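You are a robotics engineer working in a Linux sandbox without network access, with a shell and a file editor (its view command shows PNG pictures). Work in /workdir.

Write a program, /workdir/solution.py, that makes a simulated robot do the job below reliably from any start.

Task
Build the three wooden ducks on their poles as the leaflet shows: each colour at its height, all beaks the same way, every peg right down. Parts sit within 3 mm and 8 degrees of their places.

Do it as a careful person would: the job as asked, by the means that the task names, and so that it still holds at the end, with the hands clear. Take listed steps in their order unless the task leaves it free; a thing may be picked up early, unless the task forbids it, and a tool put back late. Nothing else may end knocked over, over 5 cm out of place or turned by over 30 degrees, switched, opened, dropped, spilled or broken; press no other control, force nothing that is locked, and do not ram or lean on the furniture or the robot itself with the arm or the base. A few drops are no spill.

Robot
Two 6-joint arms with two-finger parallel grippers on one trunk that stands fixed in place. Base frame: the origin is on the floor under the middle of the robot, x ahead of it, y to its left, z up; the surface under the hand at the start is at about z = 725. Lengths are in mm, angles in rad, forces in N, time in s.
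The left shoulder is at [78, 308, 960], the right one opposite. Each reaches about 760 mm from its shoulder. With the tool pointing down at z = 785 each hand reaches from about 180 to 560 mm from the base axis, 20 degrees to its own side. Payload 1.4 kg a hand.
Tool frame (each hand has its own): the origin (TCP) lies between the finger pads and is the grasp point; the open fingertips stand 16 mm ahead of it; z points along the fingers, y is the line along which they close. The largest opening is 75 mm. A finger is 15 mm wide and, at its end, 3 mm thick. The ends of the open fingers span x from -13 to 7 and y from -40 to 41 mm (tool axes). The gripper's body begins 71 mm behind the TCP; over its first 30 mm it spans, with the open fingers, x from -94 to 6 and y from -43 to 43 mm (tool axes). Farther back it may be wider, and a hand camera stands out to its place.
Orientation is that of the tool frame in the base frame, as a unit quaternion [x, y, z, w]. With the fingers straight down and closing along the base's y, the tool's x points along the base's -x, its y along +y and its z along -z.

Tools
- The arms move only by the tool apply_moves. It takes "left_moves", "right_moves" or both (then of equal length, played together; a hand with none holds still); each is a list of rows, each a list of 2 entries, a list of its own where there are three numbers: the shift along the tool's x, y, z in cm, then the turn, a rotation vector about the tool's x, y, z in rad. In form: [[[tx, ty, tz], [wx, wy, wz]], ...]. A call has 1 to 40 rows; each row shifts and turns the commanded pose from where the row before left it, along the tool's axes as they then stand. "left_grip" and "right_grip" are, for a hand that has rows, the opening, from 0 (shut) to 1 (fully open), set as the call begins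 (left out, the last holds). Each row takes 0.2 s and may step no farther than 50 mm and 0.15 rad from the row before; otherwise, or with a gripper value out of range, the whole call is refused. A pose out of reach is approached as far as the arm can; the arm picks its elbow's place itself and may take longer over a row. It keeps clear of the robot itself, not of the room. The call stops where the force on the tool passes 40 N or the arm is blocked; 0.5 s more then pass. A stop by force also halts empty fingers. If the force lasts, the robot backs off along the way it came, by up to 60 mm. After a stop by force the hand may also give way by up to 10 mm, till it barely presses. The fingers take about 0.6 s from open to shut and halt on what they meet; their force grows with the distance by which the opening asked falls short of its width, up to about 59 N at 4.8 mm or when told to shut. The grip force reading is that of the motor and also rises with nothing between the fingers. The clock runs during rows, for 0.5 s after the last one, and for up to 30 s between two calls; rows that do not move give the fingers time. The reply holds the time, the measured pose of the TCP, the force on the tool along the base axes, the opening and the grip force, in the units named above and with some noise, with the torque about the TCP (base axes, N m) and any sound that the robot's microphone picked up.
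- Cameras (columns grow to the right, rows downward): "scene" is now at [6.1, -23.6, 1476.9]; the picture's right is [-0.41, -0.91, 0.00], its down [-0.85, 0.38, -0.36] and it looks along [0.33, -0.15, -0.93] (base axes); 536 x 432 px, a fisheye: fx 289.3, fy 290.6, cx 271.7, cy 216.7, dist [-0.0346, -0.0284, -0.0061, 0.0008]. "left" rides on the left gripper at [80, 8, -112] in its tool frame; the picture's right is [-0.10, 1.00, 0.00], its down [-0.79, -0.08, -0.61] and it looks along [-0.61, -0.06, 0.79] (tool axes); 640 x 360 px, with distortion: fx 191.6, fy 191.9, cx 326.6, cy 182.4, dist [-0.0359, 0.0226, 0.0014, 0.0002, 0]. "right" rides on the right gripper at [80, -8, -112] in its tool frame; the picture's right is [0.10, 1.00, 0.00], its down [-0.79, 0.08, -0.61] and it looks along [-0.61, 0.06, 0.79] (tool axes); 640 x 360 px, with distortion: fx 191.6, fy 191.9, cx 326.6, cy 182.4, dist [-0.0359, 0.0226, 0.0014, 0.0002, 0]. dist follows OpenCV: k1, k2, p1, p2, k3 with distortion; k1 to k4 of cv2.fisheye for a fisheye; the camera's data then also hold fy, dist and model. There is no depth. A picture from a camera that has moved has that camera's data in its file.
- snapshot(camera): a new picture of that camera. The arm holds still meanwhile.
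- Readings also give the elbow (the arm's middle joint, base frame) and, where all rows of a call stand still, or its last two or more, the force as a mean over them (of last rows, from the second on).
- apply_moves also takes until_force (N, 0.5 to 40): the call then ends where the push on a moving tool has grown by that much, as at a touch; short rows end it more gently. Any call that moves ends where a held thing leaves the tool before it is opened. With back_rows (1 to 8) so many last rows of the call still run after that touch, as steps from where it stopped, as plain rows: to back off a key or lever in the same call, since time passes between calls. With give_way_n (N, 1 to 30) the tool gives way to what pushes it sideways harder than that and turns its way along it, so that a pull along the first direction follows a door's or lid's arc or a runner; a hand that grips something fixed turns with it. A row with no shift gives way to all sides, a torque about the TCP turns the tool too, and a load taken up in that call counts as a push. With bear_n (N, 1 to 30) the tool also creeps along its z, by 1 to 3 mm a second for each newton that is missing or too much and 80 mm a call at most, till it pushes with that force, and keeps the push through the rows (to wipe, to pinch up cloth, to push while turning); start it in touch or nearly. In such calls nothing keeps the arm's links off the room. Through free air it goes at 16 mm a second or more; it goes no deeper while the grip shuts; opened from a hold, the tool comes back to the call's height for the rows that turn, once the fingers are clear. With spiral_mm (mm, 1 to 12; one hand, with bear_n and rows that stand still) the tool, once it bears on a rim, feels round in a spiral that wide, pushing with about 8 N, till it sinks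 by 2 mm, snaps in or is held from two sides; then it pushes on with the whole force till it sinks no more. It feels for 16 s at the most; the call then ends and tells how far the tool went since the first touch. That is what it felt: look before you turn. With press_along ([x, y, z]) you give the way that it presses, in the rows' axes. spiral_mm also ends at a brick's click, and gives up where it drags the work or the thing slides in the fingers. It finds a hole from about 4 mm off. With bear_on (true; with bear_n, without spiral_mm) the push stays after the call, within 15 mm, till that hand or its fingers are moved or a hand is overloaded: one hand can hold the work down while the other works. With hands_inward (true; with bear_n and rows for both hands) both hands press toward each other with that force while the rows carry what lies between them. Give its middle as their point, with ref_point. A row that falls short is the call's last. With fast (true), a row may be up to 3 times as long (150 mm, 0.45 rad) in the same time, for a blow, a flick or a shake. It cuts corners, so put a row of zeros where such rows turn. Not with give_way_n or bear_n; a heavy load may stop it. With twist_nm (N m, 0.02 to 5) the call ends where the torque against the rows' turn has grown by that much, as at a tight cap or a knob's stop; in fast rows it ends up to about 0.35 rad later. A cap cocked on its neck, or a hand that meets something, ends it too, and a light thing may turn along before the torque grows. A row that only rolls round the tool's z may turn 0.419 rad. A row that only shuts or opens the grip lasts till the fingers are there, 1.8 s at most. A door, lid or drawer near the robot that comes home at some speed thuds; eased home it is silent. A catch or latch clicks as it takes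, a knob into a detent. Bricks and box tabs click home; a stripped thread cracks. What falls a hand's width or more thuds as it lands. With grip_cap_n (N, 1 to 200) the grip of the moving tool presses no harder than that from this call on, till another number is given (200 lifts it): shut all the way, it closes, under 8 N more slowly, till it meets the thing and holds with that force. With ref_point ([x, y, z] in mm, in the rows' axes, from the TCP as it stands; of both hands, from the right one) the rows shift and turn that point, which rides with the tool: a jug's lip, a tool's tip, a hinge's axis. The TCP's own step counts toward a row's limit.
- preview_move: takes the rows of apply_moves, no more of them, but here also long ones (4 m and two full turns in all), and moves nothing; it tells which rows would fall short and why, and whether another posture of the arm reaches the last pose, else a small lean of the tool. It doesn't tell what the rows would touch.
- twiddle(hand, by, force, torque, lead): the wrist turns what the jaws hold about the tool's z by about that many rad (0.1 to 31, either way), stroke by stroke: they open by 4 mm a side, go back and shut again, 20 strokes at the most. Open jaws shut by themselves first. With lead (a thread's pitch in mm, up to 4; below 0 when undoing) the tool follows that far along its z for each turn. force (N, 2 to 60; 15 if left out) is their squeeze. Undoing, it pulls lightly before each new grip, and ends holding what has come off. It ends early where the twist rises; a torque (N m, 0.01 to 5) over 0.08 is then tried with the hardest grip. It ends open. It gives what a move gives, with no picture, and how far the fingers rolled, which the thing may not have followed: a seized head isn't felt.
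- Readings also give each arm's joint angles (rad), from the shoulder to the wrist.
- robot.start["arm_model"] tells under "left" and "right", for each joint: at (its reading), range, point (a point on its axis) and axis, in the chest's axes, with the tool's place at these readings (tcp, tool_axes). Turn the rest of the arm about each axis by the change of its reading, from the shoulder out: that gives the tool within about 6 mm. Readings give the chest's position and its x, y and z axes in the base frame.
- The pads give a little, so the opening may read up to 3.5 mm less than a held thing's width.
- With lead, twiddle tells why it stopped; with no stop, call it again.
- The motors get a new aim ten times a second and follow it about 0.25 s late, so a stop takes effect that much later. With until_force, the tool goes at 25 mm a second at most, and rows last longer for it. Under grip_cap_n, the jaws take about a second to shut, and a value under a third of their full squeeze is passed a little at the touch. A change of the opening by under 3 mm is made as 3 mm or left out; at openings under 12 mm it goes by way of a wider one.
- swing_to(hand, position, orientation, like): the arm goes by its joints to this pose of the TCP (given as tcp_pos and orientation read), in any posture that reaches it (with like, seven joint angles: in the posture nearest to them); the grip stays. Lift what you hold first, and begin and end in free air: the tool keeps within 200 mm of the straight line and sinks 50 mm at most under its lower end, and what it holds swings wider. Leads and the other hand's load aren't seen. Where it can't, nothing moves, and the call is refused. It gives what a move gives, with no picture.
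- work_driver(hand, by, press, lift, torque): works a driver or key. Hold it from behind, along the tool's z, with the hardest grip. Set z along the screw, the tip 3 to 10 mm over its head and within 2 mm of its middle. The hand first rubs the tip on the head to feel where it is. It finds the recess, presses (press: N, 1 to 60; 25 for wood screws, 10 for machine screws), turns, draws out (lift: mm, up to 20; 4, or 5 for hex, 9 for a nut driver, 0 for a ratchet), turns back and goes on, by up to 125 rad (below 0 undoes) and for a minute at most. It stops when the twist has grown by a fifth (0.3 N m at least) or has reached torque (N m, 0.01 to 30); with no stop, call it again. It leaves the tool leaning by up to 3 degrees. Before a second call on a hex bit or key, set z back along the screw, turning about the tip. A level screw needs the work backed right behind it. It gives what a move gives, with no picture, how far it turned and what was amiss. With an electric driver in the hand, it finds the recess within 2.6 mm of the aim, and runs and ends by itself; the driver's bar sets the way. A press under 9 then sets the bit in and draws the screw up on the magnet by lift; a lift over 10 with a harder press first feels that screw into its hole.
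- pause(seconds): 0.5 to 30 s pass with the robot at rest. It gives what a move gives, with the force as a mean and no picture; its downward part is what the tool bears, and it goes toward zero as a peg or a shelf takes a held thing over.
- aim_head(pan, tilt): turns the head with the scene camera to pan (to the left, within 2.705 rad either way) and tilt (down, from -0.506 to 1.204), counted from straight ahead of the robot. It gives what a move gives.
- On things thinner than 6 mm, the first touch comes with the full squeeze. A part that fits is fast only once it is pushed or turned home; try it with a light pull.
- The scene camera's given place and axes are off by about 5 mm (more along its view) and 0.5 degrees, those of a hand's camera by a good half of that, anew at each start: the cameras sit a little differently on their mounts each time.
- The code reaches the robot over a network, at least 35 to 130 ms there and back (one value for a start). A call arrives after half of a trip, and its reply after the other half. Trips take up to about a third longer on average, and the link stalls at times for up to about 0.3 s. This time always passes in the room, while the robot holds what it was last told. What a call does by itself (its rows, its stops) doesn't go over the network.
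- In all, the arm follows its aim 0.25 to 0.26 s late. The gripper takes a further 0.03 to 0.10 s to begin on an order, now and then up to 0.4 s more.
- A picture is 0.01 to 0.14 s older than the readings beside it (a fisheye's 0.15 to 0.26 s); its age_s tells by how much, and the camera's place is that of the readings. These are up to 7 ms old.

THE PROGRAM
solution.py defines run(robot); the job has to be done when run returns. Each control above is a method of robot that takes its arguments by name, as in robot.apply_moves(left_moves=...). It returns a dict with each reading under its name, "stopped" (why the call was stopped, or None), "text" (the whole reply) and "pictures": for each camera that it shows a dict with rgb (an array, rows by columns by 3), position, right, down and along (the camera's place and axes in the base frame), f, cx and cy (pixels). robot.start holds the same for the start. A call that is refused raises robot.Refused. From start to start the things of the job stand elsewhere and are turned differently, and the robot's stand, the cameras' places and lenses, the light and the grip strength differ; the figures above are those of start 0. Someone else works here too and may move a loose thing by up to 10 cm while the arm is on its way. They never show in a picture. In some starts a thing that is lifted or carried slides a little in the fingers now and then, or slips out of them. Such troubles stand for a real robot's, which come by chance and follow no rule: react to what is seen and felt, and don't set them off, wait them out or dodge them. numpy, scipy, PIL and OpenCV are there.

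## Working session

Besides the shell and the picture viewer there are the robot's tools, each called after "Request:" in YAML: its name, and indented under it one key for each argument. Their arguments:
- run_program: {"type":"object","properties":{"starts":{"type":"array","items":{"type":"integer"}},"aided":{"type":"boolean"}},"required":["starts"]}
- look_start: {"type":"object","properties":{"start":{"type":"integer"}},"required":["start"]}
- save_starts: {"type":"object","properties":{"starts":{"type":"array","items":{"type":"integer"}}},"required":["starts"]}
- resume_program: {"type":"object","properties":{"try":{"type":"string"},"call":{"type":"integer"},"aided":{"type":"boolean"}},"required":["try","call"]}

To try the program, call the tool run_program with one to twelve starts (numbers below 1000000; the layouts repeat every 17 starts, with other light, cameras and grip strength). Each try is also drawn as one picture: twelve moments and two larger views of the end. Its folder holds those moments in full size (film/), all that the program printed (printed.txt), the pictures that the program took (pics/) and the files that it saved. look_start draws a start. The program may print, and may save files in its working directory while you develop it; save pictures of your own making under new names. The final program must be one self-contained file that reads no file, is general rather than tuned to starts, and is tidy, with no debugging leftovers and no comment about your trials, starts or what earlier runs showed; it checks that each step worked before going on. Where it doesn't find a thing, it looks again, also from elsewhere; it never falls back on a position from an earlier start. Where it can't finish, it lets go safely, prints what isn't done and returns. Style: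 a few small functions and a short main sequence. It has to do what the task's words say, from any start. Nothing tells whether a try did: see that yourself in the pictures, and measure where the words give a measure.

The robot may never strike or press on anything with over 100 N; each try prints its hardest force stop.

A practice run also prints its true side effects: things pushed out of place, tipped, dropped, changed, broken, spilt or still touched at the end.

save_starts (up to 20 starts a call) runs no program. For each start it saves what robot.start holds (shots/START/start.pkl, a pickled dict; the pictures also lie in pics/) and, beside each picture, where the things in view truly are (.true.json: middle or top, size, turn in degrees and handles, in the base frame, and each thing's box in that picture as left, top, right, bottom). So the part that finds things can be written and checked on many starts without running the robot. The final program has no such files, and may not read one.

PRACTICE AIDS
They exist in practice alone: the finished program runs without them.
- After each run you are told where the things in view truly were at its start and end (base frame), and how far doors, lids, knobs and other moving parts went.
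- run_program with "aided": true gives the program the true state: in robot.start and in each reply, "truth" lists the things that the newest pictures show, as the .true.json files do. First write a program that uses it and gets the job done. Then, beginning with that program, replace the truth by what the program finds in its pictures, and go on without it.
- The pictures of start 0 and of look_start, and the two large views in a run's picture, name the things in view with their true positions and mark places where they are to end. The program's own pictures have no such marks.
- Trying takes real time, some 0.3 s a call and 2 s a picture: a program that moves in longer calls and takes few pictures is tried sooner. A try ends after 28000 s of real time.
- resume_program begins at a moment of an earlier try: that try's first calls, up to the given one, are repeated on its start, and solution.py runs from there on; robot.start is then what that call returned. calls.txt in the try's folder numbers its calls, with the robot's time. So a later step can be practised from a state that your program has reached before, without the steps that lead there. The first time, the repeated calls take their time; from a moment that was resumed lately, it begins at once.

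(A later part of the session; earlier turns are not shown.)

```bash
cd /workdir; ls; wc -l *.py; cat kin.py dev.py
```

```text
__pycache__
calib.pkl
cams.pkl
dev.py
kin.py
kin0.py
layouts.py
masks.pkl
mean_006_start17_left.npy
mean_006_start17_right.npy
mean_006_start8_left.npy
mean_006_start8_right.npy
mont.py
pics
reach.py
runs
shots
show.py
solution.py
start0
t1.py
t10.py
t11.py
t2.py
t3.py
t4.py
t5.py
t6.py
t7.py
t8.py
t9.py
v
views8.pkl
vis.py
   48 dev.py
   45 kin.py
   20 kin0.py
   11 layouts.py
   13 mont.py
   11 reach.py
   15 show.py
   30 solution.py
    9 t1.py
   17 t10.py
   18 t11.py
   11 t2.py
   41 t3.py
   10 t4.py
   26 t5.py
   33 t6.py
   32 t7.py
   41 t8.py
    7 t9.py
  124 vis.py
  562 total
import numpy as np
from scipy.spatial.transform import Rotation as Ro
np.set_printoptions(precision=3,suppress=True,linewidth=170)
LO=np.array([-2.583,-1.536,0.035,-1.536,0.035,-2.059]);HI=np.array([3.019,2.059,3.054,1.536,3.107,2.059])
def rx(a): c,s=np.cos(a),np.sin(a); return np.array([[1,0,0],[0,c,-s],[0,s,c]])
def ry(a): c,s=np.cos(a),np.sin(a); return np.array([[c,0,s],[0,1,0],[-s,0,c]])
def rz(a): c,s=np.cos(a),np.sin(a); return np.array([[c,-s,0],[s,c,0],[0,0,1]])
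def T(R=np.eye(3),p=(0,0,0)):
    M=np.eye(4);M[:3,:3]=R;M[:3,3]=p;return M
def inv(M): return T(M[:3,:3].T,-M[:3,:3].T@M[:3,3])
DOWN=np.diag([-1.,1,-1])
SIDE={'left':1,'right':-1}
def fk(h,q):
    s=SIDE[h]
    M=T(rz(-s*q[0]),(60,300*s,960))@T(ry(q[1]),(20,0,0))@T(ry(q[2]-np.pi/2),(0,0,264))@T(ry(q[3]-np.pi/2),(245,0,60))
    M=M@T(rx(s*(q[4]-np.pi/2)),(0,0,-74))@T(rz(s*q[5]))@T(DOWN,(-44,0,-166.3))
    return M
def ik(h,M):
    s=SIDE[h]
    W=(M@[-44,0,-166.3,1])[:3]-(60,300*s,960)
    az=np.arctan2(W[1],W[0])
    A=rz(-az)@M[:3,:3]@DOWN
    b=np.arcsin(np.clip(-A[1,2],-1,1));ph=np.arctan2(A[0,2],A[2,2]);c=np.arctan2(A[1,0],A[1,1])
    r=np.hypot(W[0],W[1])-20+74*np.sin(ph);z=W[2]+74*np.cos(ph)
    L1,L2=264,np.hypot(245,60);d=np.hypot(r,z)
    k=(d*d-L1*L1-L2*L2)/(2*L1*L2)
    e=np.arccos(np.clip(k,-1,1))
    q2=np.arctan2(r,z)-np.arctan2(L2*np.sin(e),L1+L2*np.cos(e))
    q3=e+np.arctan2(60,245)
    q=np.array([-s*az,q2,q3,(ph-q2-q3+2*np.pi)%(2*np.pi)-np.pi,s*b+np.pi/2,s*c])
    return q,L1+L2-d
def margin(h,M):
    q,sl=ik(h,M)
    return min((q-LO).min(),(HI-q).min(),sl/100)
if __name__=='__main__':
    import pickle
    for s in (0,1,12):
        d=pickle.load(open(f'shots/{s}/start.pkl','rb'))
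        for h in SIDE:
            q=np.delete(d[h+'_joint angles'],2)
            M=fk(h,q);print(M[:3,3]-d[h+'_tcp_pos'],(Ro.from_matrix(M[:3,:3]).inv()*Ro.from_quat(d[h+'_orientation'])).as_rotvec())
    rng=np.random.default_rng(0)
    for h in SIDE:
        for i in range(3):
            q=rng.uniform([-1,0,.5,-1,.5,-2],[1,1,2,1,2.5,2]);print(ik(h,fk(h,q))[0]-q)
import sys,pickle,numpy as np
sys.path.insert(0,'/workdir')
from kin import *
import builtins
def print(*a): builtins.print(*a,file=open('log.txt','a'))
def pose(yaw,tilt,p,roll=0): return T(rz(np.radians(yaw))@ry(-np.radians(tilt))@DOWN@rz(np.radians(roll)),p)
def rv(R): return Ro.from_matrix(R).as_rotvec()
class Dev:
    def __init__(s,robot):
        s.r=robot;s.last=dict(robot.start);s.cmd={h:s.meas(h) for h in SIDE};s.n=0;s.shots=[]
    def meas(s,h): return T(Ro.from_quat(s.last[h+'_orientation']).as_matrix(),s.last[h+'_tcp_pos'])
    def q(s,h): return np.delete(s.last[h+'_joint angles'],2)
    def send(s,h,poses,grip=None,**kw):
        rows=[];c=s.cmd[h]
        for P in poses:
            d=inv(c)@P;rows.append([(d[:3,3]/10).tolist(),rv(d[:3,:3]).tolist()]);c=P
        a={h+'_moves':rows}
        if grip is not None:a[h+'_grip']=grip
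        r=s.r.apply_moves(**a,**kw);s.last.update(r);s.cmd[h]=c
        s.rec(h)
        if r['stopped']: print('STOP',r['stopped'])
        return r
    def line(s,h,P,step=30,turn=.1,hold=0,**kw):
        A=s.cmd[h];w=rv(A[:3,:3].T@P[:3,:3]);d=P[:3,3]-A[:3,3]
        n=max(1,int(np.ceil(max(np.linalg.norm(d)/step,np.linalg.norm(w)/turn))))
        ps=[T(A[:3,:3]@Ro.from_rotvec(w*k/n).as_matrix(),A[:3,3]+d*k/n) for k in range(1,n+1)]+[P]*hold
        for Q in ps:
            if margin(h,Q)<0: raise Exception(('UNREACH',Q[:3,3],ik(h,Q)))
        for i in range(0,len(ps),40): r=s.send(h,ps[i:i+40],**kw)
        return r
    def err(s,h,tag=''):
        m=s.meas(h);c=s.cmd[h]
        print(tag,h,'pos',m[:3,3],'err',m[:3,3]-c[:3,3],'rot',np.degrees(rv(m[:3,:3]@c[:3,:3].T)).round(2),'dq',(s.q(h)-ik(h,c)[0]),'F',s.last[h+'_ft_force'],'w',s.last[h+'_width'],s.last[h+'_grasp_force'])
    def snap(s,c,tag=''):
        r=s.r.snapshot(camera=c);p=dict(r['pictures'][c]);p['read']={k:v for k,v in s.last.items() if k not in('pictures','text')};p['tag']=tag;p['cam']=c;p['truth']=r.get('truth')
        pickle.dump(p,open(f'shot{len(s.shots):03d}.pkl','wb'));s.shots.append(p);return p
    def jmove(s,h,P,**kw):
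        q0=ik(h,s.cmd[h])[0];q1=ik(h,P)[0]
        n=1
        while True:
            ps=[fk(h,q0+(q1-q0)*k/n) for k in range(n+1)]
            if all(np.linalg.norm(a[:3,3]-b[:3,3])<40 and np.linalg.norm(rv(a[:3,:3].T@b[:3,:3]))<.13 for a,b in zip(ps,ps[1:])):break
            n+=1
        ps=ps[1:]
        for i in range(0,len(ps),40): r=s.send(h,ps[i:i+40],**kw)
        return r
    def rec(s,h):
        pickle.dump((h,ik(h,s.cmd[h])[0],{k:v for k,v in s.last.items() if k.startswith(h)}),open('rec.pkl','ab'))
```

```bash
cd /workdir; cat vis.py t8.py show.py
```

```text
import cv2,pickle,glob
from kin import *
from scipy.spatial import ConvexHull
def rv(R): return Ro.from_matrix(R).as_rotvec()
def rot(w): return Ro.from_rotvec(w).as_matrix()
def ap(M,P): return np.asarray(P,float)@M[:3,:3].T+M[:3,3]
def unit(v): return v/(np.linalg.norm(v,axis=-1,keepdims=True)+1e-12)
def box(x0,x1,y0,y1,z0,z1): return np.array([(x,y,z) for x in(x0,x1) for y in(y0,y1) for z in(z0,z1)],float)
def prism(prof,w): return np.array([(x,y,z) for x,z in prof for y in(-w/2,w/2)],float)
def rod(r,z0,z1,n=32): return np.array([(r*np.cos(a),r*np.sin(a),z) for a in np.arange(n)*2*np.pi/n for z in(z0,z1)])
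class Shape:
    def __init__(s,pieces,marks=(),step=2.):
        s.pieces=[np.asarray(p,float) for p in pieces];s.planes=[];E=[];own=[]
        for k,V in enumerate(s.pieces):
            H=ConvexHull(V);s.planes.append(np.unique(H.equations.round(6),axis=0))
            for i,nb in enumerate(H.neighbors):
                for j in nb[nb>i]:
                    n1,n2=H.equations[i,:3],H.equations[j,:3]
                    if n1@n2<.9999:
                        a,b=V[np.intersect1d(H.simplices[i],H.simplices[j])];E.append((a,b,n1,n2,n1@n2<.9));own.append(k)
        for loop,n in marks:
            loop=np.asarray(loop,float)
            for a,b in zip(loop,np.roll(loop,-1,0)): E.append((a,b,np.array(n,float),np.array(n,float),True));own.append(-1)
        P=[];eid=[]
        for i,(a,b,n1,n2,c) in enumerate(E):
            m=max(1,int(round(np.linalg.norm(b-a)/step)));P.append(a+(b-a)*((np.arange(m)+.5)/m)[:,None]);eid+=[i]*m
        P=np.vstack(P);eid=np.array(eid);own=np.array(own)[eid]
        s.E=E;s.P=P;s.eid=eid;s.own=own
        s.D=np.array([unit(e[1]-e[0]) for e in E])[eid];s.N1=np.array([e[2] for e in E])[eid];s.N2=np.array([e[3] for e in E])[eid];s.crease=np.array([e[4] for e in E])[eid]
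        s.len=np.array([np.linalg.norm(e[1]-e[0]) for e in E])[eid]/np.bincount(eid)[eid]
        keep=np.ones(len(P),bool)
        for k,pl in enumerate(s.planes):
            keep&=~(((P@pl[:,:3].T+pl[:,3]).max(1)<-.01)&(own!=k))
        for a in('P','eid','own','D','N1','N2','crease','len'): setattr(s,a,getattr(s,a)[keep])
        A=np.vstack(s.pieces);s.centre=(A.min(0)+A.max(0))/2;s.radius=np.linalg.norm(A-s.centre,axis=1).max()
    def hides(s,P,eye,grow=-.05):
        out=np.zeros(len(P),bool);d=eye-P
        t=np.clip(((s.centre-P)*d).sum(1)/(d*d).sum(1),0,1)
        near=np.nonzero(np.linalg.norm(P+d*t[:,None]-s.centre,axis=1)<s.radius+2*max(grow,0))[0]
        if not len(near): return out
        for pl in s.planes:
            a=P[near]@pl[:,:3].T+pl[:,3]-grow;b=eye@pl[:,:3].T+pl[:,3]-grow
            with np.errstate(all='ignore'): t=a/(a-b)
            t0=np.where(a>0,np.where(b>0,2,t),0).max(1);t1=np.where(b>0,np.where(a>0,-1,t),1).min(1)
            out[near]|=t0<t1
        return out
class View:
    def __init__(s,p):
        s.p=p;s.rgb=p['rgb'];s.img=cv2.GaussianBlur(p['rgb'].astype(np.float32),(0,0),.6)
        R=np.array([p['right'],p['down'],p['along']],float).T;U,_,Vt=np.linalg.svd(R)
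        s.given=T(U@Vt,p['position']);s.C=s.given.copy()
        s.f=np.array([p['f'],p['fy']]);s.c=np.array([p['cx'],p['cy']]);s.k=np.array(p['dist']);s.fish=p['model']=='fisheye'
    def lens(s,Q):
        z=np.maximum(Q[...,2],1e-3);x,y=Q[...,0]/z,Q[...,1]/z;r2=x*x+y*y;k=s.k
        if s.fish:
            r=np.sqrt(r2)+1e-9;t=np.arctan(r);t2=t*t;g=t*(1+t2*(k[0]+t2*(k[1]+t2*(k[2]+t2*k[3]))))/r
            return np.stack([x*g,y*g],-1)*s.f+s.c
        r2=np.minimum(r2,20);g=1+r2*(k[0]+r2*(k[1]+r2*k[4]))
        return np.stack([x*g+2*k[2]*x*y+k[3]*(r2+2*x*x),y*g+k[2]*(r2+2*y*y)+2*k[3]*x*y],-1)*s.f+s.c
    def pix(s,P): return s.lens(ap(inv(s.C),P))
    def rays(s,uv):
        uv=np.asarray(uv,float).reshape(-1,1,2);K=np.array([[s.f[0],0,s.c[0]],[0,s.f[1],s.c[1]],[0,0,1]])
        xy=(cv2.fisheye.undistortPoints(uv,K,s.k) if s.fish else cv2.undistortPointsIter(uv,K,s.k,None,None,(3,30,1e-6)))[:,0]
        return unit(np.c_[xy,np.ones(len(xy))]@s.C[:3,:3].T)
    def drop(s,uv,z):
        d=s.rays(uv);return s.C[:3,3]+d*((z-s.C[2,3])/d[:,2])[:,None]
    def inside(s,uv,m=3): return (uv[...,0]>m)&(uv[...,1]>m)&(uv[...,0]<s.rgb.shape[1]-1-m)&(uv[...,1]<s.rgb.shape[0]-1-m)
    def at(s,img,uv):
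        uv=np.asarray(uv,np.float32);flat=uv.reshape(-1,2);n=len(flat);pad=(-n)%1024
        g=np.vstack([flat,np.zeros((pad,2),np.float32)]).reshape(-1,1024,2)
        o=cv2.remap(img,g,None,cv2.INTER_LINEAR,borderMode=cv2.BORDER_REPLICATE)
        return o.reshape(n+pad,-1)[:n].reshape(uv.shape[:-1]+img.shape[2:])
def load(run,i):
    return pickle.load(open(glob.glob(f'/workdir/runs/{run}*')[0]+f'/shot{i:03d}.pkl','rb'))
def visible(v,sh,M,others=(),mask=None):
    eye=ap(inv(M),v.C[:3,3]);d=eye-sh.P
    f1=(sh.N1*d).sum(1)>0;f2=(sh.N2*d).sum(1)>0
    i=np.nonzero((f1!=f2)|(f1&sh.crease))[0]
    W=ap(M,sh.P[i]);Q=ap(inv(v.C),W);uv=v.lens(Q);ok=(Q[:,2]>10)&v.inside(uv)
    i,W,uv=i[ok],W[ok],uv[ok]
    ok=~sh.hides(sh.P[i],eye)
    for o,Mo,g in others:
        Mi=inv(Mo);ok&=~o.hides(ap(Mi,W),ap(Mi,v.C[:3,3]),g)
    if mask is not None and len(i): ok&=~mask[uv[:,1].astype(int),uv[:,0].astype(int)]
    return i[ok]
def find_edges(v,W,D,reach):
    uv=v.pix(W);t=v.pix(W+.1*D)-uv;scale=np.linalg.norm(t,axis=1)*10;t=unit(t);n=np.c_[-t[:,1],t[:,0]]
    s=np.arange(-np.ceil(reach*2)-2,np.ceil(reach*2)+2.1)*.5
    G=uv[:,None,None]+s[None,:,None,None]*n[:,None,None]+np.array([-.8,0,.8])[None,None,:,None]*t[:,None,None]
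    prof=v.at(v.img,G).mean(2)
    g=np.linalg.norm(prof[:,2:]-prof[:,:-2],axis=2);s=s[1:-1]
    peak=(g[:,1:-1]>=g[:,2:])&(g[:,1:-1]>g[:,:-2])
    sc=np.where(peak,np.sqrt(g[:,1:-1])*np.exp(-.5*(s[1:-1]/(reach*.7))**2),0)
    j=sc.argmax(1)+1;r=np.arange(len(j));a,b,c=g[r,j-1],g[r,j],g[r,j+1]
    off=s[j]+.25*(a-c)/np.minimum(a-2*b+c,-1e-6)
    w=np.where(sc.max(1)>0,np.clip((b-2.5)/10,0,1),0)
    return uv+n*np.clip(off,-reach-1,reach+1)[:,None],n,w,scale
def jac(v,W,n):
    Q=ap(inv(v.C),W);u=v.lens(Q)
    J=np.stack([((v.lens(Q+.01*e)-u)*n).sum(1)*100 for e in np.eye(3)],1)
    return u,J@v.C[:3,:3].T
def moved(M,x,about):
    R=rot(x[3:]);return T(R,about-R@about+x[:3])@M
def draw(v,items,sc=3,crop=None,others=()):
    x0,y0,x1,y1=crop or (0,0,v.rgb.shape[1],v.rgb.shape[0])
    im=cv2.resize(v.rgb[y0:y1,x0:x1,::-1],None,fx=sc,fy=sc,interpolation=cv2.INTER_CUBIC).copy()
    for k,(sh,M) in enumerate(items):
        i=visible(v,sh,M,[(a,b,-.05) for j,(a,b) in enumerate(items) if j!=k]+list(others))
        for u in (v.pix(ap(M,sh.P[i]))-(x0,y0)+.5)*sc-.5: cv2.circle(im,tuple(np.round(u*16).astype(int)),10,(255,0,255),-1,cv2.LINE_AA,4)
    return im
def sq(x,y,z,w): return [(x-w/2,y-w/2,z),(x+w/2,y-w/2,z),(x+w/2,y+w/2,z),(x-w/2,y+w/2,z)]
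def greenness(v):
    if not hasattr(v,'green'):
        I=cv2.GaussianBlur(v.img,(0,0),.6);R,G,B=I[...,0],I[...,1],I[...,2]
        v.green=np.clip((np.minimum(G-R,1.5*(G-B)))/(G+R+15),-.12,.06)
    return v.green
def find_felt(v,W,D,out,reach):
    uv=v.pix(W);t=v.pix(W+.1*D)-uv;scale=np.linalg.norm(t,axis=1)*10;t=unit(t);n=np.c_[-t[:,1],t[:,0]]
    n*=np.sign(((v.pix(W+.1*out)-uv)*n).sum(1))[:,None]
    s=np.arange(-reach-4,reach+4.1,1.)
    g=v.at(greenness(v),uv[:,None]+s[None,:,None]*n[:,None])
    ins=np.minimum(g[:,:-6],g[:,1:-5]);d=np.clip(ins+.01,0,.03)/.03*(g[:,2:-4]-g[:,4:-2]);s=s[3:-3]
    j=(d*np.exp(-.5*(s/reach)**2)).argmax(1)
    return uv+n*s[j][:,None],n,np.clip((d[np.arange(len(j)),j]-.02)/.04,0,1),scale
from t3 import *
from t6 import chain,tool
P0=dict(hs=97.2,hw=8.7,rz=13.6,sz=29.5)
def calib(run,xy,idx,h,extra=()):
    items=scene(*xy,P0)+list(extra);mask=cv2.dilate(masks['006_start8',h].astype(np.uint8),np.ones((15,15)))>0
    V=[View(load(run,i)) for i in idx];V=[v for v in V if v.p['cam']==h]
    X=inv(tool(V[0].p['read'],h))@V[0].given
    sig=np.r_[[.04]*6,[4]*3,[.008]*3,[8]*3,[.015]*3];x=np.zeros(18);S=np.diag(sig**2);o=np.array([60,300*SIDE[h],960])
    def pred(v,x):
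        q=ik(h,v.given@inv(X))[0];F,M=chain(h,q+x[:6]);P=moved(M@X@T(rot(x[9:12]),x[6:9]),x[12:],o);c=P[:3,3]
        J=np.zeros((6,18));J[:,:6]=np.array([np.r_[np.cross(a,c-p),a] for p,a in F]).T
        J[:3,6:9]=J[3:,9:12]=P[:3,:3];J[:,12:]=np.eye(6);J[:3,15:]=np.cross(np.eye(3),c-o).T
        return P,J
    slop=np.diag([1.]*3+[.003]*3)**2
    for p in range(3):
        for v in V:
            P,J=pred(v,x);v.prior=P;v.C=P.copy();cov=J@S@J.T+slop;L=np.linalg.inv(cov)
            v.s=fitcam(v,items,mask,[30,20,12,8,5,3,2,2] if np.trace(cov[:3,:3])>30 else [8,5,3,2,2],L)
            if p<2 and v.s[0]>.75:
                Hm=(v.H-L)*.3+1e-9*L;e=np.r_[v.C[:3,3]-P[:3,3],rv(v.C[:3,:3]@P[:3,:3].T)]
                K=S@J.T@np.linalg.inv(J@S@J.T+slop+np.linalg.inv(Hm));x=x+K@e;S=S-K@J@S
    print(run,h,[round(float(v.s[0]),2) for v in V],x[6:9])
    for v in V: v.mask=mask
    return V
def rect(v,M,x0,x1,y0,y1,s):
    Y,X=np.meshgrid(np.arange(y1,y0,-1/s),np.arange(x0,x1,1/s),indexing='ij')
    uv=v.pix(ap(M,np.stack([X,Y,X*0],-1)))
    return cv2.remap(v.rgb,uv.astype(np.float32),None,cv2.INTER_CUBIC)[...,::-1].copy()
def grid(im,x0,x1,y0,y1,s,g=5):
    for x in range(x0,x1,g):
        for y in range(y0,y1,g): cv2.circle(im,(int((x-x0)*s),int((y1-y)*s)),3 if x==0 or y==0 else 1,(255,255,0),-1)
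    return im
if __name__=='__main__':
    V=calib('008_start2',(550,35),[1,6]+list(range(7,17)),'left')
    V2=calib('008_start12',(500,-115),[1,6]+list(range(7,27)),'left')
    pickle.dump((V,V2),open('views8.pkl','wb'))
    M=T(rz(-np.pi/2)@np.diag([1,-1,-1]),(382,79,747))
    a=[grid(rect(V[k],M,-50,50,-25,25,8),-50,50,-25,25,8) for k in(3,4,9,11)]
    M=T(rz(np.radians(-61)),(332,180,743))
    b=[grid(rect(V2[k],M,-25,25,-20,20,8),-25,25,-20,20,8) for k in range(2,10)]
    cv2.imwrite('v/a.png',np.vstack([np.hstack(a[:2]),np.hstack(a[2:]),np.hstack(b[:4]),np.hstack(b[4:])]))
import sys,pickle,cv2,numpy as np,glob
# usage: show.py run idxs [scale] [x0 y0 x1 y1] [cols]
run=sys.argv[1];idx=[int(i) for i in sys.argv[2].split(',')];sc=float(sys.argv[3]) if len(sys.argv)>3 else 1
box=[int(v) for v in sys.argv[4:8]] if len(sys.argv)>7 else [0,0,640,360]
cols=int(sys.argv[8]) if len(sys.argv)>8 else 2
d=glob.glob(f'/workdir/runs/{run}*')[0]
ims=[]
for i in idx:
    im=pickle.load(open(f'{d}/shot{i:03d}.pkl','rb'))['rgb'][...,::-1]
    c=np.zeros((432,640,3),np.uint8);c[:im.shape[0],:im.shape[1]]=im
    c=cv2.resize(c[box[1]:box[3],box[0]:box[2]],None,fx=sc,fy=sc,interpolation=cv2.INTER_CUBIC)
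    cv2.putText(c,str(i),(5,22),0,.7,(0,255,255),2);ims.append(c)
cols=min(cols,len(ims))
while len(ims)%cols: ims.append(ims[0]*0)
cv2.imwrite('/workdir/v/a.png',np.vstack([np.hstack(ims[i:i+cols]) for i in range(0,len(ims),cols)]))
```

```bash
cd /workdir; cat t3.py t5.py t6.py t7.py reach.py layouts.py solution.py; ls runs runs/008_start2 | head -60; ls shots/0 shots/0/pics
```

```text
from vis import *
UP=(0,0,1)
masks=pickle.load(open('masks.pkl','rb'))
def fitcam(v,items,mask,reaches,L=np.diag([.02]*3+[100]*3)):
    for reach in reaches:
        Ws=[];Ds=[];ids=[];Os=[]
        for k,(sh,M) in enumerate(items):
            i=visible(v,sh,M,[(a,b,-.05) for j,(a,b) in enumerate(items) if j!=k],mask)
            if reach>4:
                d=ap(inv(M),v.C[:3,3])-sh.P[i];f1=(sh.N1[i]*d).sum(1)>0;f2=(sh.N2[i]*d).sum(1)>0
                keep=(f1!=f2) if k else (sh.P[i,2]>-.01)
                i=i[keep];o=unit(sh.N1[i]+sh.N2[i])
                Os.append(-o@M[:3,:3].T if k else o*(1,1,0))
            Ws.append(ap(M,sh.P[i]));Ds.append(sh.D[i]@M[:3,:3].T);ids.append(np.c_[np.full(len(i),k),i])
        W=np.vstack(Ws);D=np.vstack(Ds);ids=np.vstack(ids)
        u,n,w,sc=find_felt(v,W,D,np.vstack(Os),reach) if reach>4 else find_edges(v,W,D,reach);w=w*np.clip(sc,0,1)
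        for it in range(4):
            p,J=jac(v,W,n);r=((u-p)*n).sum(1);c=v.C[:3,3]
            A=-np.c_[J,np.cross(W-c,J)];ww=w/(1+(r/(.2*reach+.1))**2)/max(1,reach/4)**2
            d=np.r_[c-v.prior[:3,3],rv(v.C[:3,:3]@v.prior[:3,:3].T)]
            H=A.T@(A*ww[:,None])+L
            v.C=moved(v.C,np.linalg.solve(H,A.T@(ww*r)-L@d),c)
    v.H=H;v.obs=(ids,W,u,n,w,r)
    return (w*(abs(r)<.7)).sum()/w.sum(),np.sqrt(np.average(np.minimum(r*r,1),weights=w))
def scene(x,y,p=None):
    a=dict(fx=141,fy=406,hs=95,hw=9,rw=18,rl=85,r2=-25,rz=14,sz=30);a.update(p or {})
    felt=Shape([box(-a['fx'],a['fx'],-a['fy'],a['fy'],-.03,0)],step=4)
    stand=Shape([box(-45,45,-145,145,0,a['sz'])],[(sq(0,y,a['sz'],a['hw']),UP) for y in(-a['hs'],0,a['hs'])],step=3)
    rack=Shape([box(-a['rw'],a['rw'],-a['rl'],a['rl'],0,a['rz'])],[(sq(0,y,a['rz'],a['hw']),UP) for y in(-60,0,60)],step=3)
    rack0=Shape([box(-a['rw'],a['rw'],-a['rl'],a['rl'],0,a['rz'])],step=3)
    return [(felt,T(p=(x,y,734))),(stand,T(p=(x+10,y,734))),(rack0,T(p=(x-100,y-280,734))),(rack,T(p=(x+a['r2'],y-280,734)))]
RUNS=(('006_start8',(500,-15)),('006_start17',(500,-115)))
if __name__=='__main__':
    out={}
    for run,(x,y) in RUNS:
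        items=scene(x,y)
        for i in range(1,61):
            v=View(load(run,i));v.prior=v.given;s=fitcam(v,items,masks[run,v.p['cam']],[30,20,12,8,5,3,2,2])
            d=inv(v.given)@v.C;out[run,i]=v.C
            if i%4==0 or s[0]<.85: print(run,i,np.round(s,2),d[:3,3].round(1),np.degrees(rv(d[:3,:3])).round(2))
    pickle.dump(out,open('cams.pkl','wb'))
from t3 import *
cams=pickle.load(open('cams.pkl','rb'))
p=dict(fx=141,fy=406,hs=95,hw=9,rw=18,rl=85,r2=-25,rz=14,sz=30)
p={k:v+.01 for k,v in p.items()}
names=list(p)
def pts(items,ids): 
    A=[ap(M,sh.P) for sh,M in items];off=np.cumsum([0]+[len(a) for a in A]);return np.vstack(A)[off[ids[:,0]]+ids[:,1]]
views={(run,i):View(load(run,i)) for run,_ in RUNS for i in range(1,61)}
for it in range(4):
    Hs={};
    for run,(x,y) in RUNS:
        items=scene(x,y,p);pert=[scene(x,y,{**p,k:p[k]+1e-3}) for k in names]
        for i in range(1,61):
            v=views[run,i];v.C=cams[run,i];v.prior=v.given
            s=fitcam(v,items,masks[run,v.p['cam']],[2,2]);cams[run,i]=v.C
            ids,W,u,n,w,r=v.obs;pp,J=jac(v,W,n);r=((u-pp)*n).sum(1);ww=w/(1+(r/.5)**2)
            B=np.stack([((pts(q,ids)-W)*J).sum(1)*1e3 for q in pert],1);A=np.c_[J,np.cross(W-v.C[:3,3],J)]
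            Hi=np.linalg.inv(v.H);B2=B-A@(Hi@(A.T@(B*ww[:,None])))
            H,g,S=Hs.get((run,v.p['cam']),(0,0,[]));Hs[run,v.p['cam']]=(H+B2.T@(B2*ww[:,None]),g+B2.T@(ww*r),S+[s])
    if it==3:
        for k,(H,g,S) in Hs.items(): print(k,np.array(list(p.values()))+np.linalg.solve(H+np.eye(len(g)),g),np.mean(S,0))
    d=np.linalg.solve(sum(h[0] for h in Hs.values()),sum(h[1] for h in Hs.values()))
    for k,e in zip(names,d): p[k]+=e
    print({k:round(float(v),2) for k,v in p.items()})
pickle.dump(cams,open('cams.pkl','wb'))
pickle.dump({k:(v.H,v.C,v.given,v.p['read'],v.p['cam']) for k,v in views.items()},open('calib.pkl','wb'))
from vis import *
from scipy.optimize import least_squares
D=pickle.load(open('calib.pkl','rb'))
def tool(r,h): return T(Ro.from_quat(r[h+'_orientation']).as_matrix(),r[h+'_tcp_pos'])
def chain(h,q):
    s=SIDE[h];F=[];M=T(rz(-s*q[0]),(60,300*s,960));F.append((M[:3,3],-s*M[:3,2]))
    M=M@T(ry(q[1]),(20,0,0));F.append((M[:3,3],M[:3,1]));M=M@T(ry(q[2]-np.pi/2),(0,0,264));F.append((M[:3,3],M[:3,1]))
    M=M@T(ry(q[3]-np.pi/2),(245,0,60));F.append((M[:3,3],M[:3,1]));M=M@T(rx(s*(q[4]-np.pi/2)),(0,0,-74));F.append((M[:3,3],s*M[:3,0]))
    M=M@T(rz(s*q[5]));F.append((M[:3,3],s*M[:3,2]));return F,M@T(DOWN,(-44,0,-166.3))
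def grav(h,q):
    F,M=chain(h,q);m=[(1,1.4,(F[1][0]+F[2][0])/2),(2,1.0,(F[2][0]+F[3][0])/2),(3,.45,(F[3][0]+F[4][0])/2),(5,1.0,ap(M,[-35,0,-105]))]
    return np.array([sum(np.cross(c-F[j][0],[0,0,-9.81*k])@F[j][1] for l,k,c in m if l>=j)/1000 for j in range(6)])
if __name__=='__main__':
  for run in('006_start8','006_start17'):
    for h in SIDE:
        L=[v for k,v in D.items() if k[0]==run and v[4]==h]
        Ms=[inv(tool(r,h))@g for H,C,g,r,_ in L];X=T(Ro.from_matrix([m[:3,:3] for m in Ms]).mean().as_matrix(),np.mean([m[:3,3] for m in Ms],0))
        print(run,h,'mount',X[:3,3],rv(X[:3,:3]),np.std([m[:3,3] for m in Ms],0))
        Q=np.array([ik(h,g@inv(X))[0] for H,C,g,r,_ in L]);G=np.array([grav(h,q) for q in Q]);S=np.sign(np.diff(Q,axis=0,prepend=Q[:1]))
        def res(x,mode,raw=False):
            out=[]
            for (H,C,g,r,_),q,t,sg in zip(L,Q,G,S):
                dq=x[:6]+(x[12:18]*t if mode>0 else 0)+(x[18:24]*sg if mode>1 else 0)+(x[24:30]*(q-Q.mean(0)) if mode>2 else 0)+(x[30:36]*np.tanh(t/.1) if mode>3 else 0)
                P=fk(h,q+dq)@X@T(rot(x[9:12]),x[6:9])
                e=np.r_[C[:3,3]-P[:3,3],rv(C[:3,:3]@P[:3,:3].T)]
                cov=np.linalg.inv(H)*.5+np.diag([.3]*3+[.002]*3)**2
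                out.append(e if raw else np.linalg.solve(np.linalg.cholesky(cov),e))
            if raw: return np.array(out)
            return np.r_[np.concatenate(out),x/np.r_[[.05]*6,[4]*3,[.01]*3,[.01]*6,[.01]*6,[.03]*6,[.01]*6]]
        for mode in range(5):
            s=least_squares(res,np.zeros(36),args=(mode,),loss='soft_l1',x_scale=np.r_[[.05]*6,[4]*3,[.01]*27],max_nfev=8);e=res(s.x,mode,True)
            print(mode,round(s.cost),'rms',np.median(abs(e[:,:3]),0)*1.5,np.degrees(np.median(abs(e[:,3:]),0))*1.5)
            if mode in(0,4): print(np.r_[np.degrees(s.x[:6]),s.x[6:9],np.degrees(s.x[9:36 if mode else 12])].reshape(-1,6).round(2))
from t6 import *
def run_fit(h,L,Q,X,mode,extra=None):
    G=np.array([grav(h,q) for q in Q]);S=np.sign(np.diff(Q,axis=0,prepend=Q[:1]))
    sig=np.r_[[.05]*6,[4]*3,[.01]*3,[.01 if mode>0 else 1e-7]*6,[.01 if mode>1 else 1e-7]*6,[.03 if mode>2 else 1e-7]*6,[.01 if mode>3 else 1e-7]*6,[3 if mode>4 else 1e-7]*3,[.02 if mode>4 else 1e-7]*3]
    x=np.zeros(42)
    for it in range(8):
        A=np.diag(1/sig**2);b=-x/sig**2;E=[];cost=0
        for (H,C,g,r,_),q,t,sg in zip(L,Q,G,S):
            B=np.hstack([np.eye(6),np.zeros((6,6)),np.diag(t),np.diag(sg),np.diag(q-Q.mean(0)),np.diag(np.tanh(t/.1)),np.zeros((6,6))])
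            F,M=chain(h,q+B@x);P=moved(M@X@T(rot(x[9:12]),x[6:9]),x[36:],np.array([60,300*SIDE[h],960]));c=P[:3,3]
            J=np.array([np.r_[np.cross(a,c-p),a] for p,a in F]).T@B
            J[:3,6:9]=P[:3,:3];J[3:,9:12]=P[:3,:3];J[:,36:]=np.eye(6);J[:3,39:]=np.cross(np.eye(3),c-[60,300*SIDE[h],960]).T
            e=np.r_[C[:3,3]-c,rv(C[:3,:3]@P[:3,:3].T)];E.append(e)
            Wt=np.linalg.inv(np.linalg.inv(H)*.5+np.diag([.3]*3+[.002]*3)**2);m=e@Wt@e;w=1/(1+m/20);cost+=20*np.log(1+m/20)
            A+=w*J.T@Wt@J;b+=w*J.T@Wt@e
        x+=np.linalg.solve(A,b)
    e=np.array(E)
    print(' ',mode,round(cost),'rms',np.median(abs(e[:,:3]),0)*1.5,np.degrees(np.median(abs(e[:,3:]),0))*1.5)
    return x,e
if __name__=='__main__':
  for run in('006_start8','006_start17'):
    for h in SIDE:
        L=[v for k,v in D.items() if k[0]==run and v[4]==h]
        Qj=np.array([np.delete(r[h+'_joint angles'],2) for H,C,g,r,_ in L])
        for nm,Ms in(('tool',[inv(tool(r,h))@g for H,C,g,r,_ in L]),('joint',[inv(fk(h,q))@l[2] for q,l in zip(Qj,L)])):
            X=T(Ro.from_matrix([m[:3,:3] for m in Ms]).mean().as_matrix(),np.mean([m[:3,3] for m in Ms],0))
            print(run,h,nm,X[:3,3],rv(X[:3,:3]),np.std([m[:3,3] for m in Ms],0),np.degrees(np.std([rv(m[:3,:3]@X[:3,:3].T) for m in Ms],0)))
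        Qc=np.array([ik(h,g@inv(X))[0] for H,C,g,r,_ in L])
        run_fit(h,L,Qc,X,0)
        for mode in (0,1,2,3,4,5):
            x,e=run_fit(h,L,Qj,X,mode)
            if mode in(0,5): print(np.r_[np.degrees(x[:6]),x[6:9],np.degrees(x[9:36]),x[36:39],np.degrees(x[39:])].reshape(-1,6).round(2)[:7 if mode else 2])
from kin import *
# body: closing along x ; approach in the y-z plane
for sx,sy in [(460,35),(510,-115),(510,85),(560,-115),(560,35),(610,-115),(610,-65),(610,35)]:
    print('stand',sx,sy)
    for nm,dy,z in [('red',95,850),('yel',0,910),('blu',-95,880)]:
        out=[]
        for h in SIDE:
            for yaw in (90,-90):
                ok=[t for t in range(-90,91,5) if margin(h,T(rz(np.radians(yaw))@ry(-np.radians(t))@DOWN,(sx,sy+dy,z)))>0.03]
                if ok: out.append(f'{h} yaw{yaw}: {ok[0]}..{ok[-1]}({len(ok)})')
        print('  ',nm,out)
import json,glob
for s in range(17):
    th={}
    L=[]
    for c in ['scene','left','right']:
        for t in json.load(open(f'shots/{s}/pics/000_{c}.true.json'))['things']:
            k=(t['name'],tuple(t['centre']))
            if k not in th: th[k]=t
    print('start',s)
    for k in sorted(th):
        t=th[k]; print('   ',t['name'].ljust(18),t['centre'],t['size'],t['yaw'],t['tilt'],t['foot_top_z'],{a:b for a,b in t.items() if a not in('name','centre','size','yaw','tilt','foot_top_z','box')} or '')
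import sys;sys.path.insert(0,'/workdir')
from dev import *
def run(robot):
    d=Dev(robot);rng=np.random.default_rng(1)
    park={'left':pose(30,0,(220,480,1000)),'right':pose(-30,0,(220,-480,1000))}
    for h in SIDE: d.jmove(h,park[h])
    d.last.update(robot.aim_head(pan=0,tilt=1.1));tr=d.snap('scene')['truth']
    st=[t for t in tr if 'long pole' in t['name']]
    sx,sy=st[0]['centre'][0]+110,st[0]['centre'][1]+340
    h='left'
    d.jmove(h,pose(0,0,(sx-90,sy+270,830)))
    for g in (1,.7,.4,.2,0,1):
        d.line(h,d.cmd[h],grip=g,hold=4);d.snap(h,'fingers')
    for t in tr:
        if t['tilt']==90:
            c=np.array(t['centre']);h='left' if c[1]>-100 else 'right';n=0
            d.jmove(h,pose(0,20,(400,250,900)))
            for k in range(3000):
                yaw=rng.uniform(-130,130);tilt=rng.uniform(5,38);R=pose(yaw,tilt,(0,0,0))
                P=T(p=c+rz(np.radians(yaw))@[rng.uniform(-20,50),rng.uniform(-30,30),0])@R;P[2,3]=800 if h=='left' else 830
                if margin(h,P)<.05 or margin(h,T(p=(0,0,60))@P)<.02 or (h=='right' and yaw>-60): continue
                if h=='right': continue
                d.jmove(h,T(p=(0,0,60))@P);d.line(h,P);d.snap(h,t['name']);d.line(h,T(p=(0,0,60))@P);n+=1
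                if n==10:break
            d.jmove(h,park[h])
    for P in (pose(0,20,(330,-20,900)),):
        d.jmove('right',P)
        for Q in (pose(-90,50,(330,130,900)),pose(-90,50,(290,130,950)),pose(-70,50,(290,140,960))):
            d.jmove('left',Q);d.snap('left','gripper');d.snap('right','gripper');d.snap('scene','gripper')
        d.jmove('left',park['left']);d.jmove('right',pose(70,20,(330,-100,900)));d.snap('scene')
runs:
002_start1
003_start0
004_start0
005_start0
006_start17
006_start8
007_start12
007_start2
008_start12
008_start2

runs/008_start2:
calls.txt
film
film.png
pics
printed.txt
rec.pkl
shot000.pkl
shot001.pkl
shot002.pkl
shot003.pkl
shot004.pkl
shot005.pkl
shot006.pkl
shot007.pkl
shot008.pkl
shot009.pkl
shot010.pkl
shot011.pkl
shot012.pkl
shot013.pkl
shot014.pkl
shot015.pkl
shot016.pkl
shot017.pkl
shot018.pkl
shot019.pkl
shot020.pkl
shot021.pkl
shot022.pkl
shot023.pkl
shot024.pkl
shot025.pkl
shot026.pkl
solution.py
shots/0:
pics
start.pkl

shots/0/pics:
000_left.json
000_left.png
000_left.true.json
000_right.json
000_right.png
000_right.true.json
000_scene.json
000_scene.png
000_scene.true.json
```

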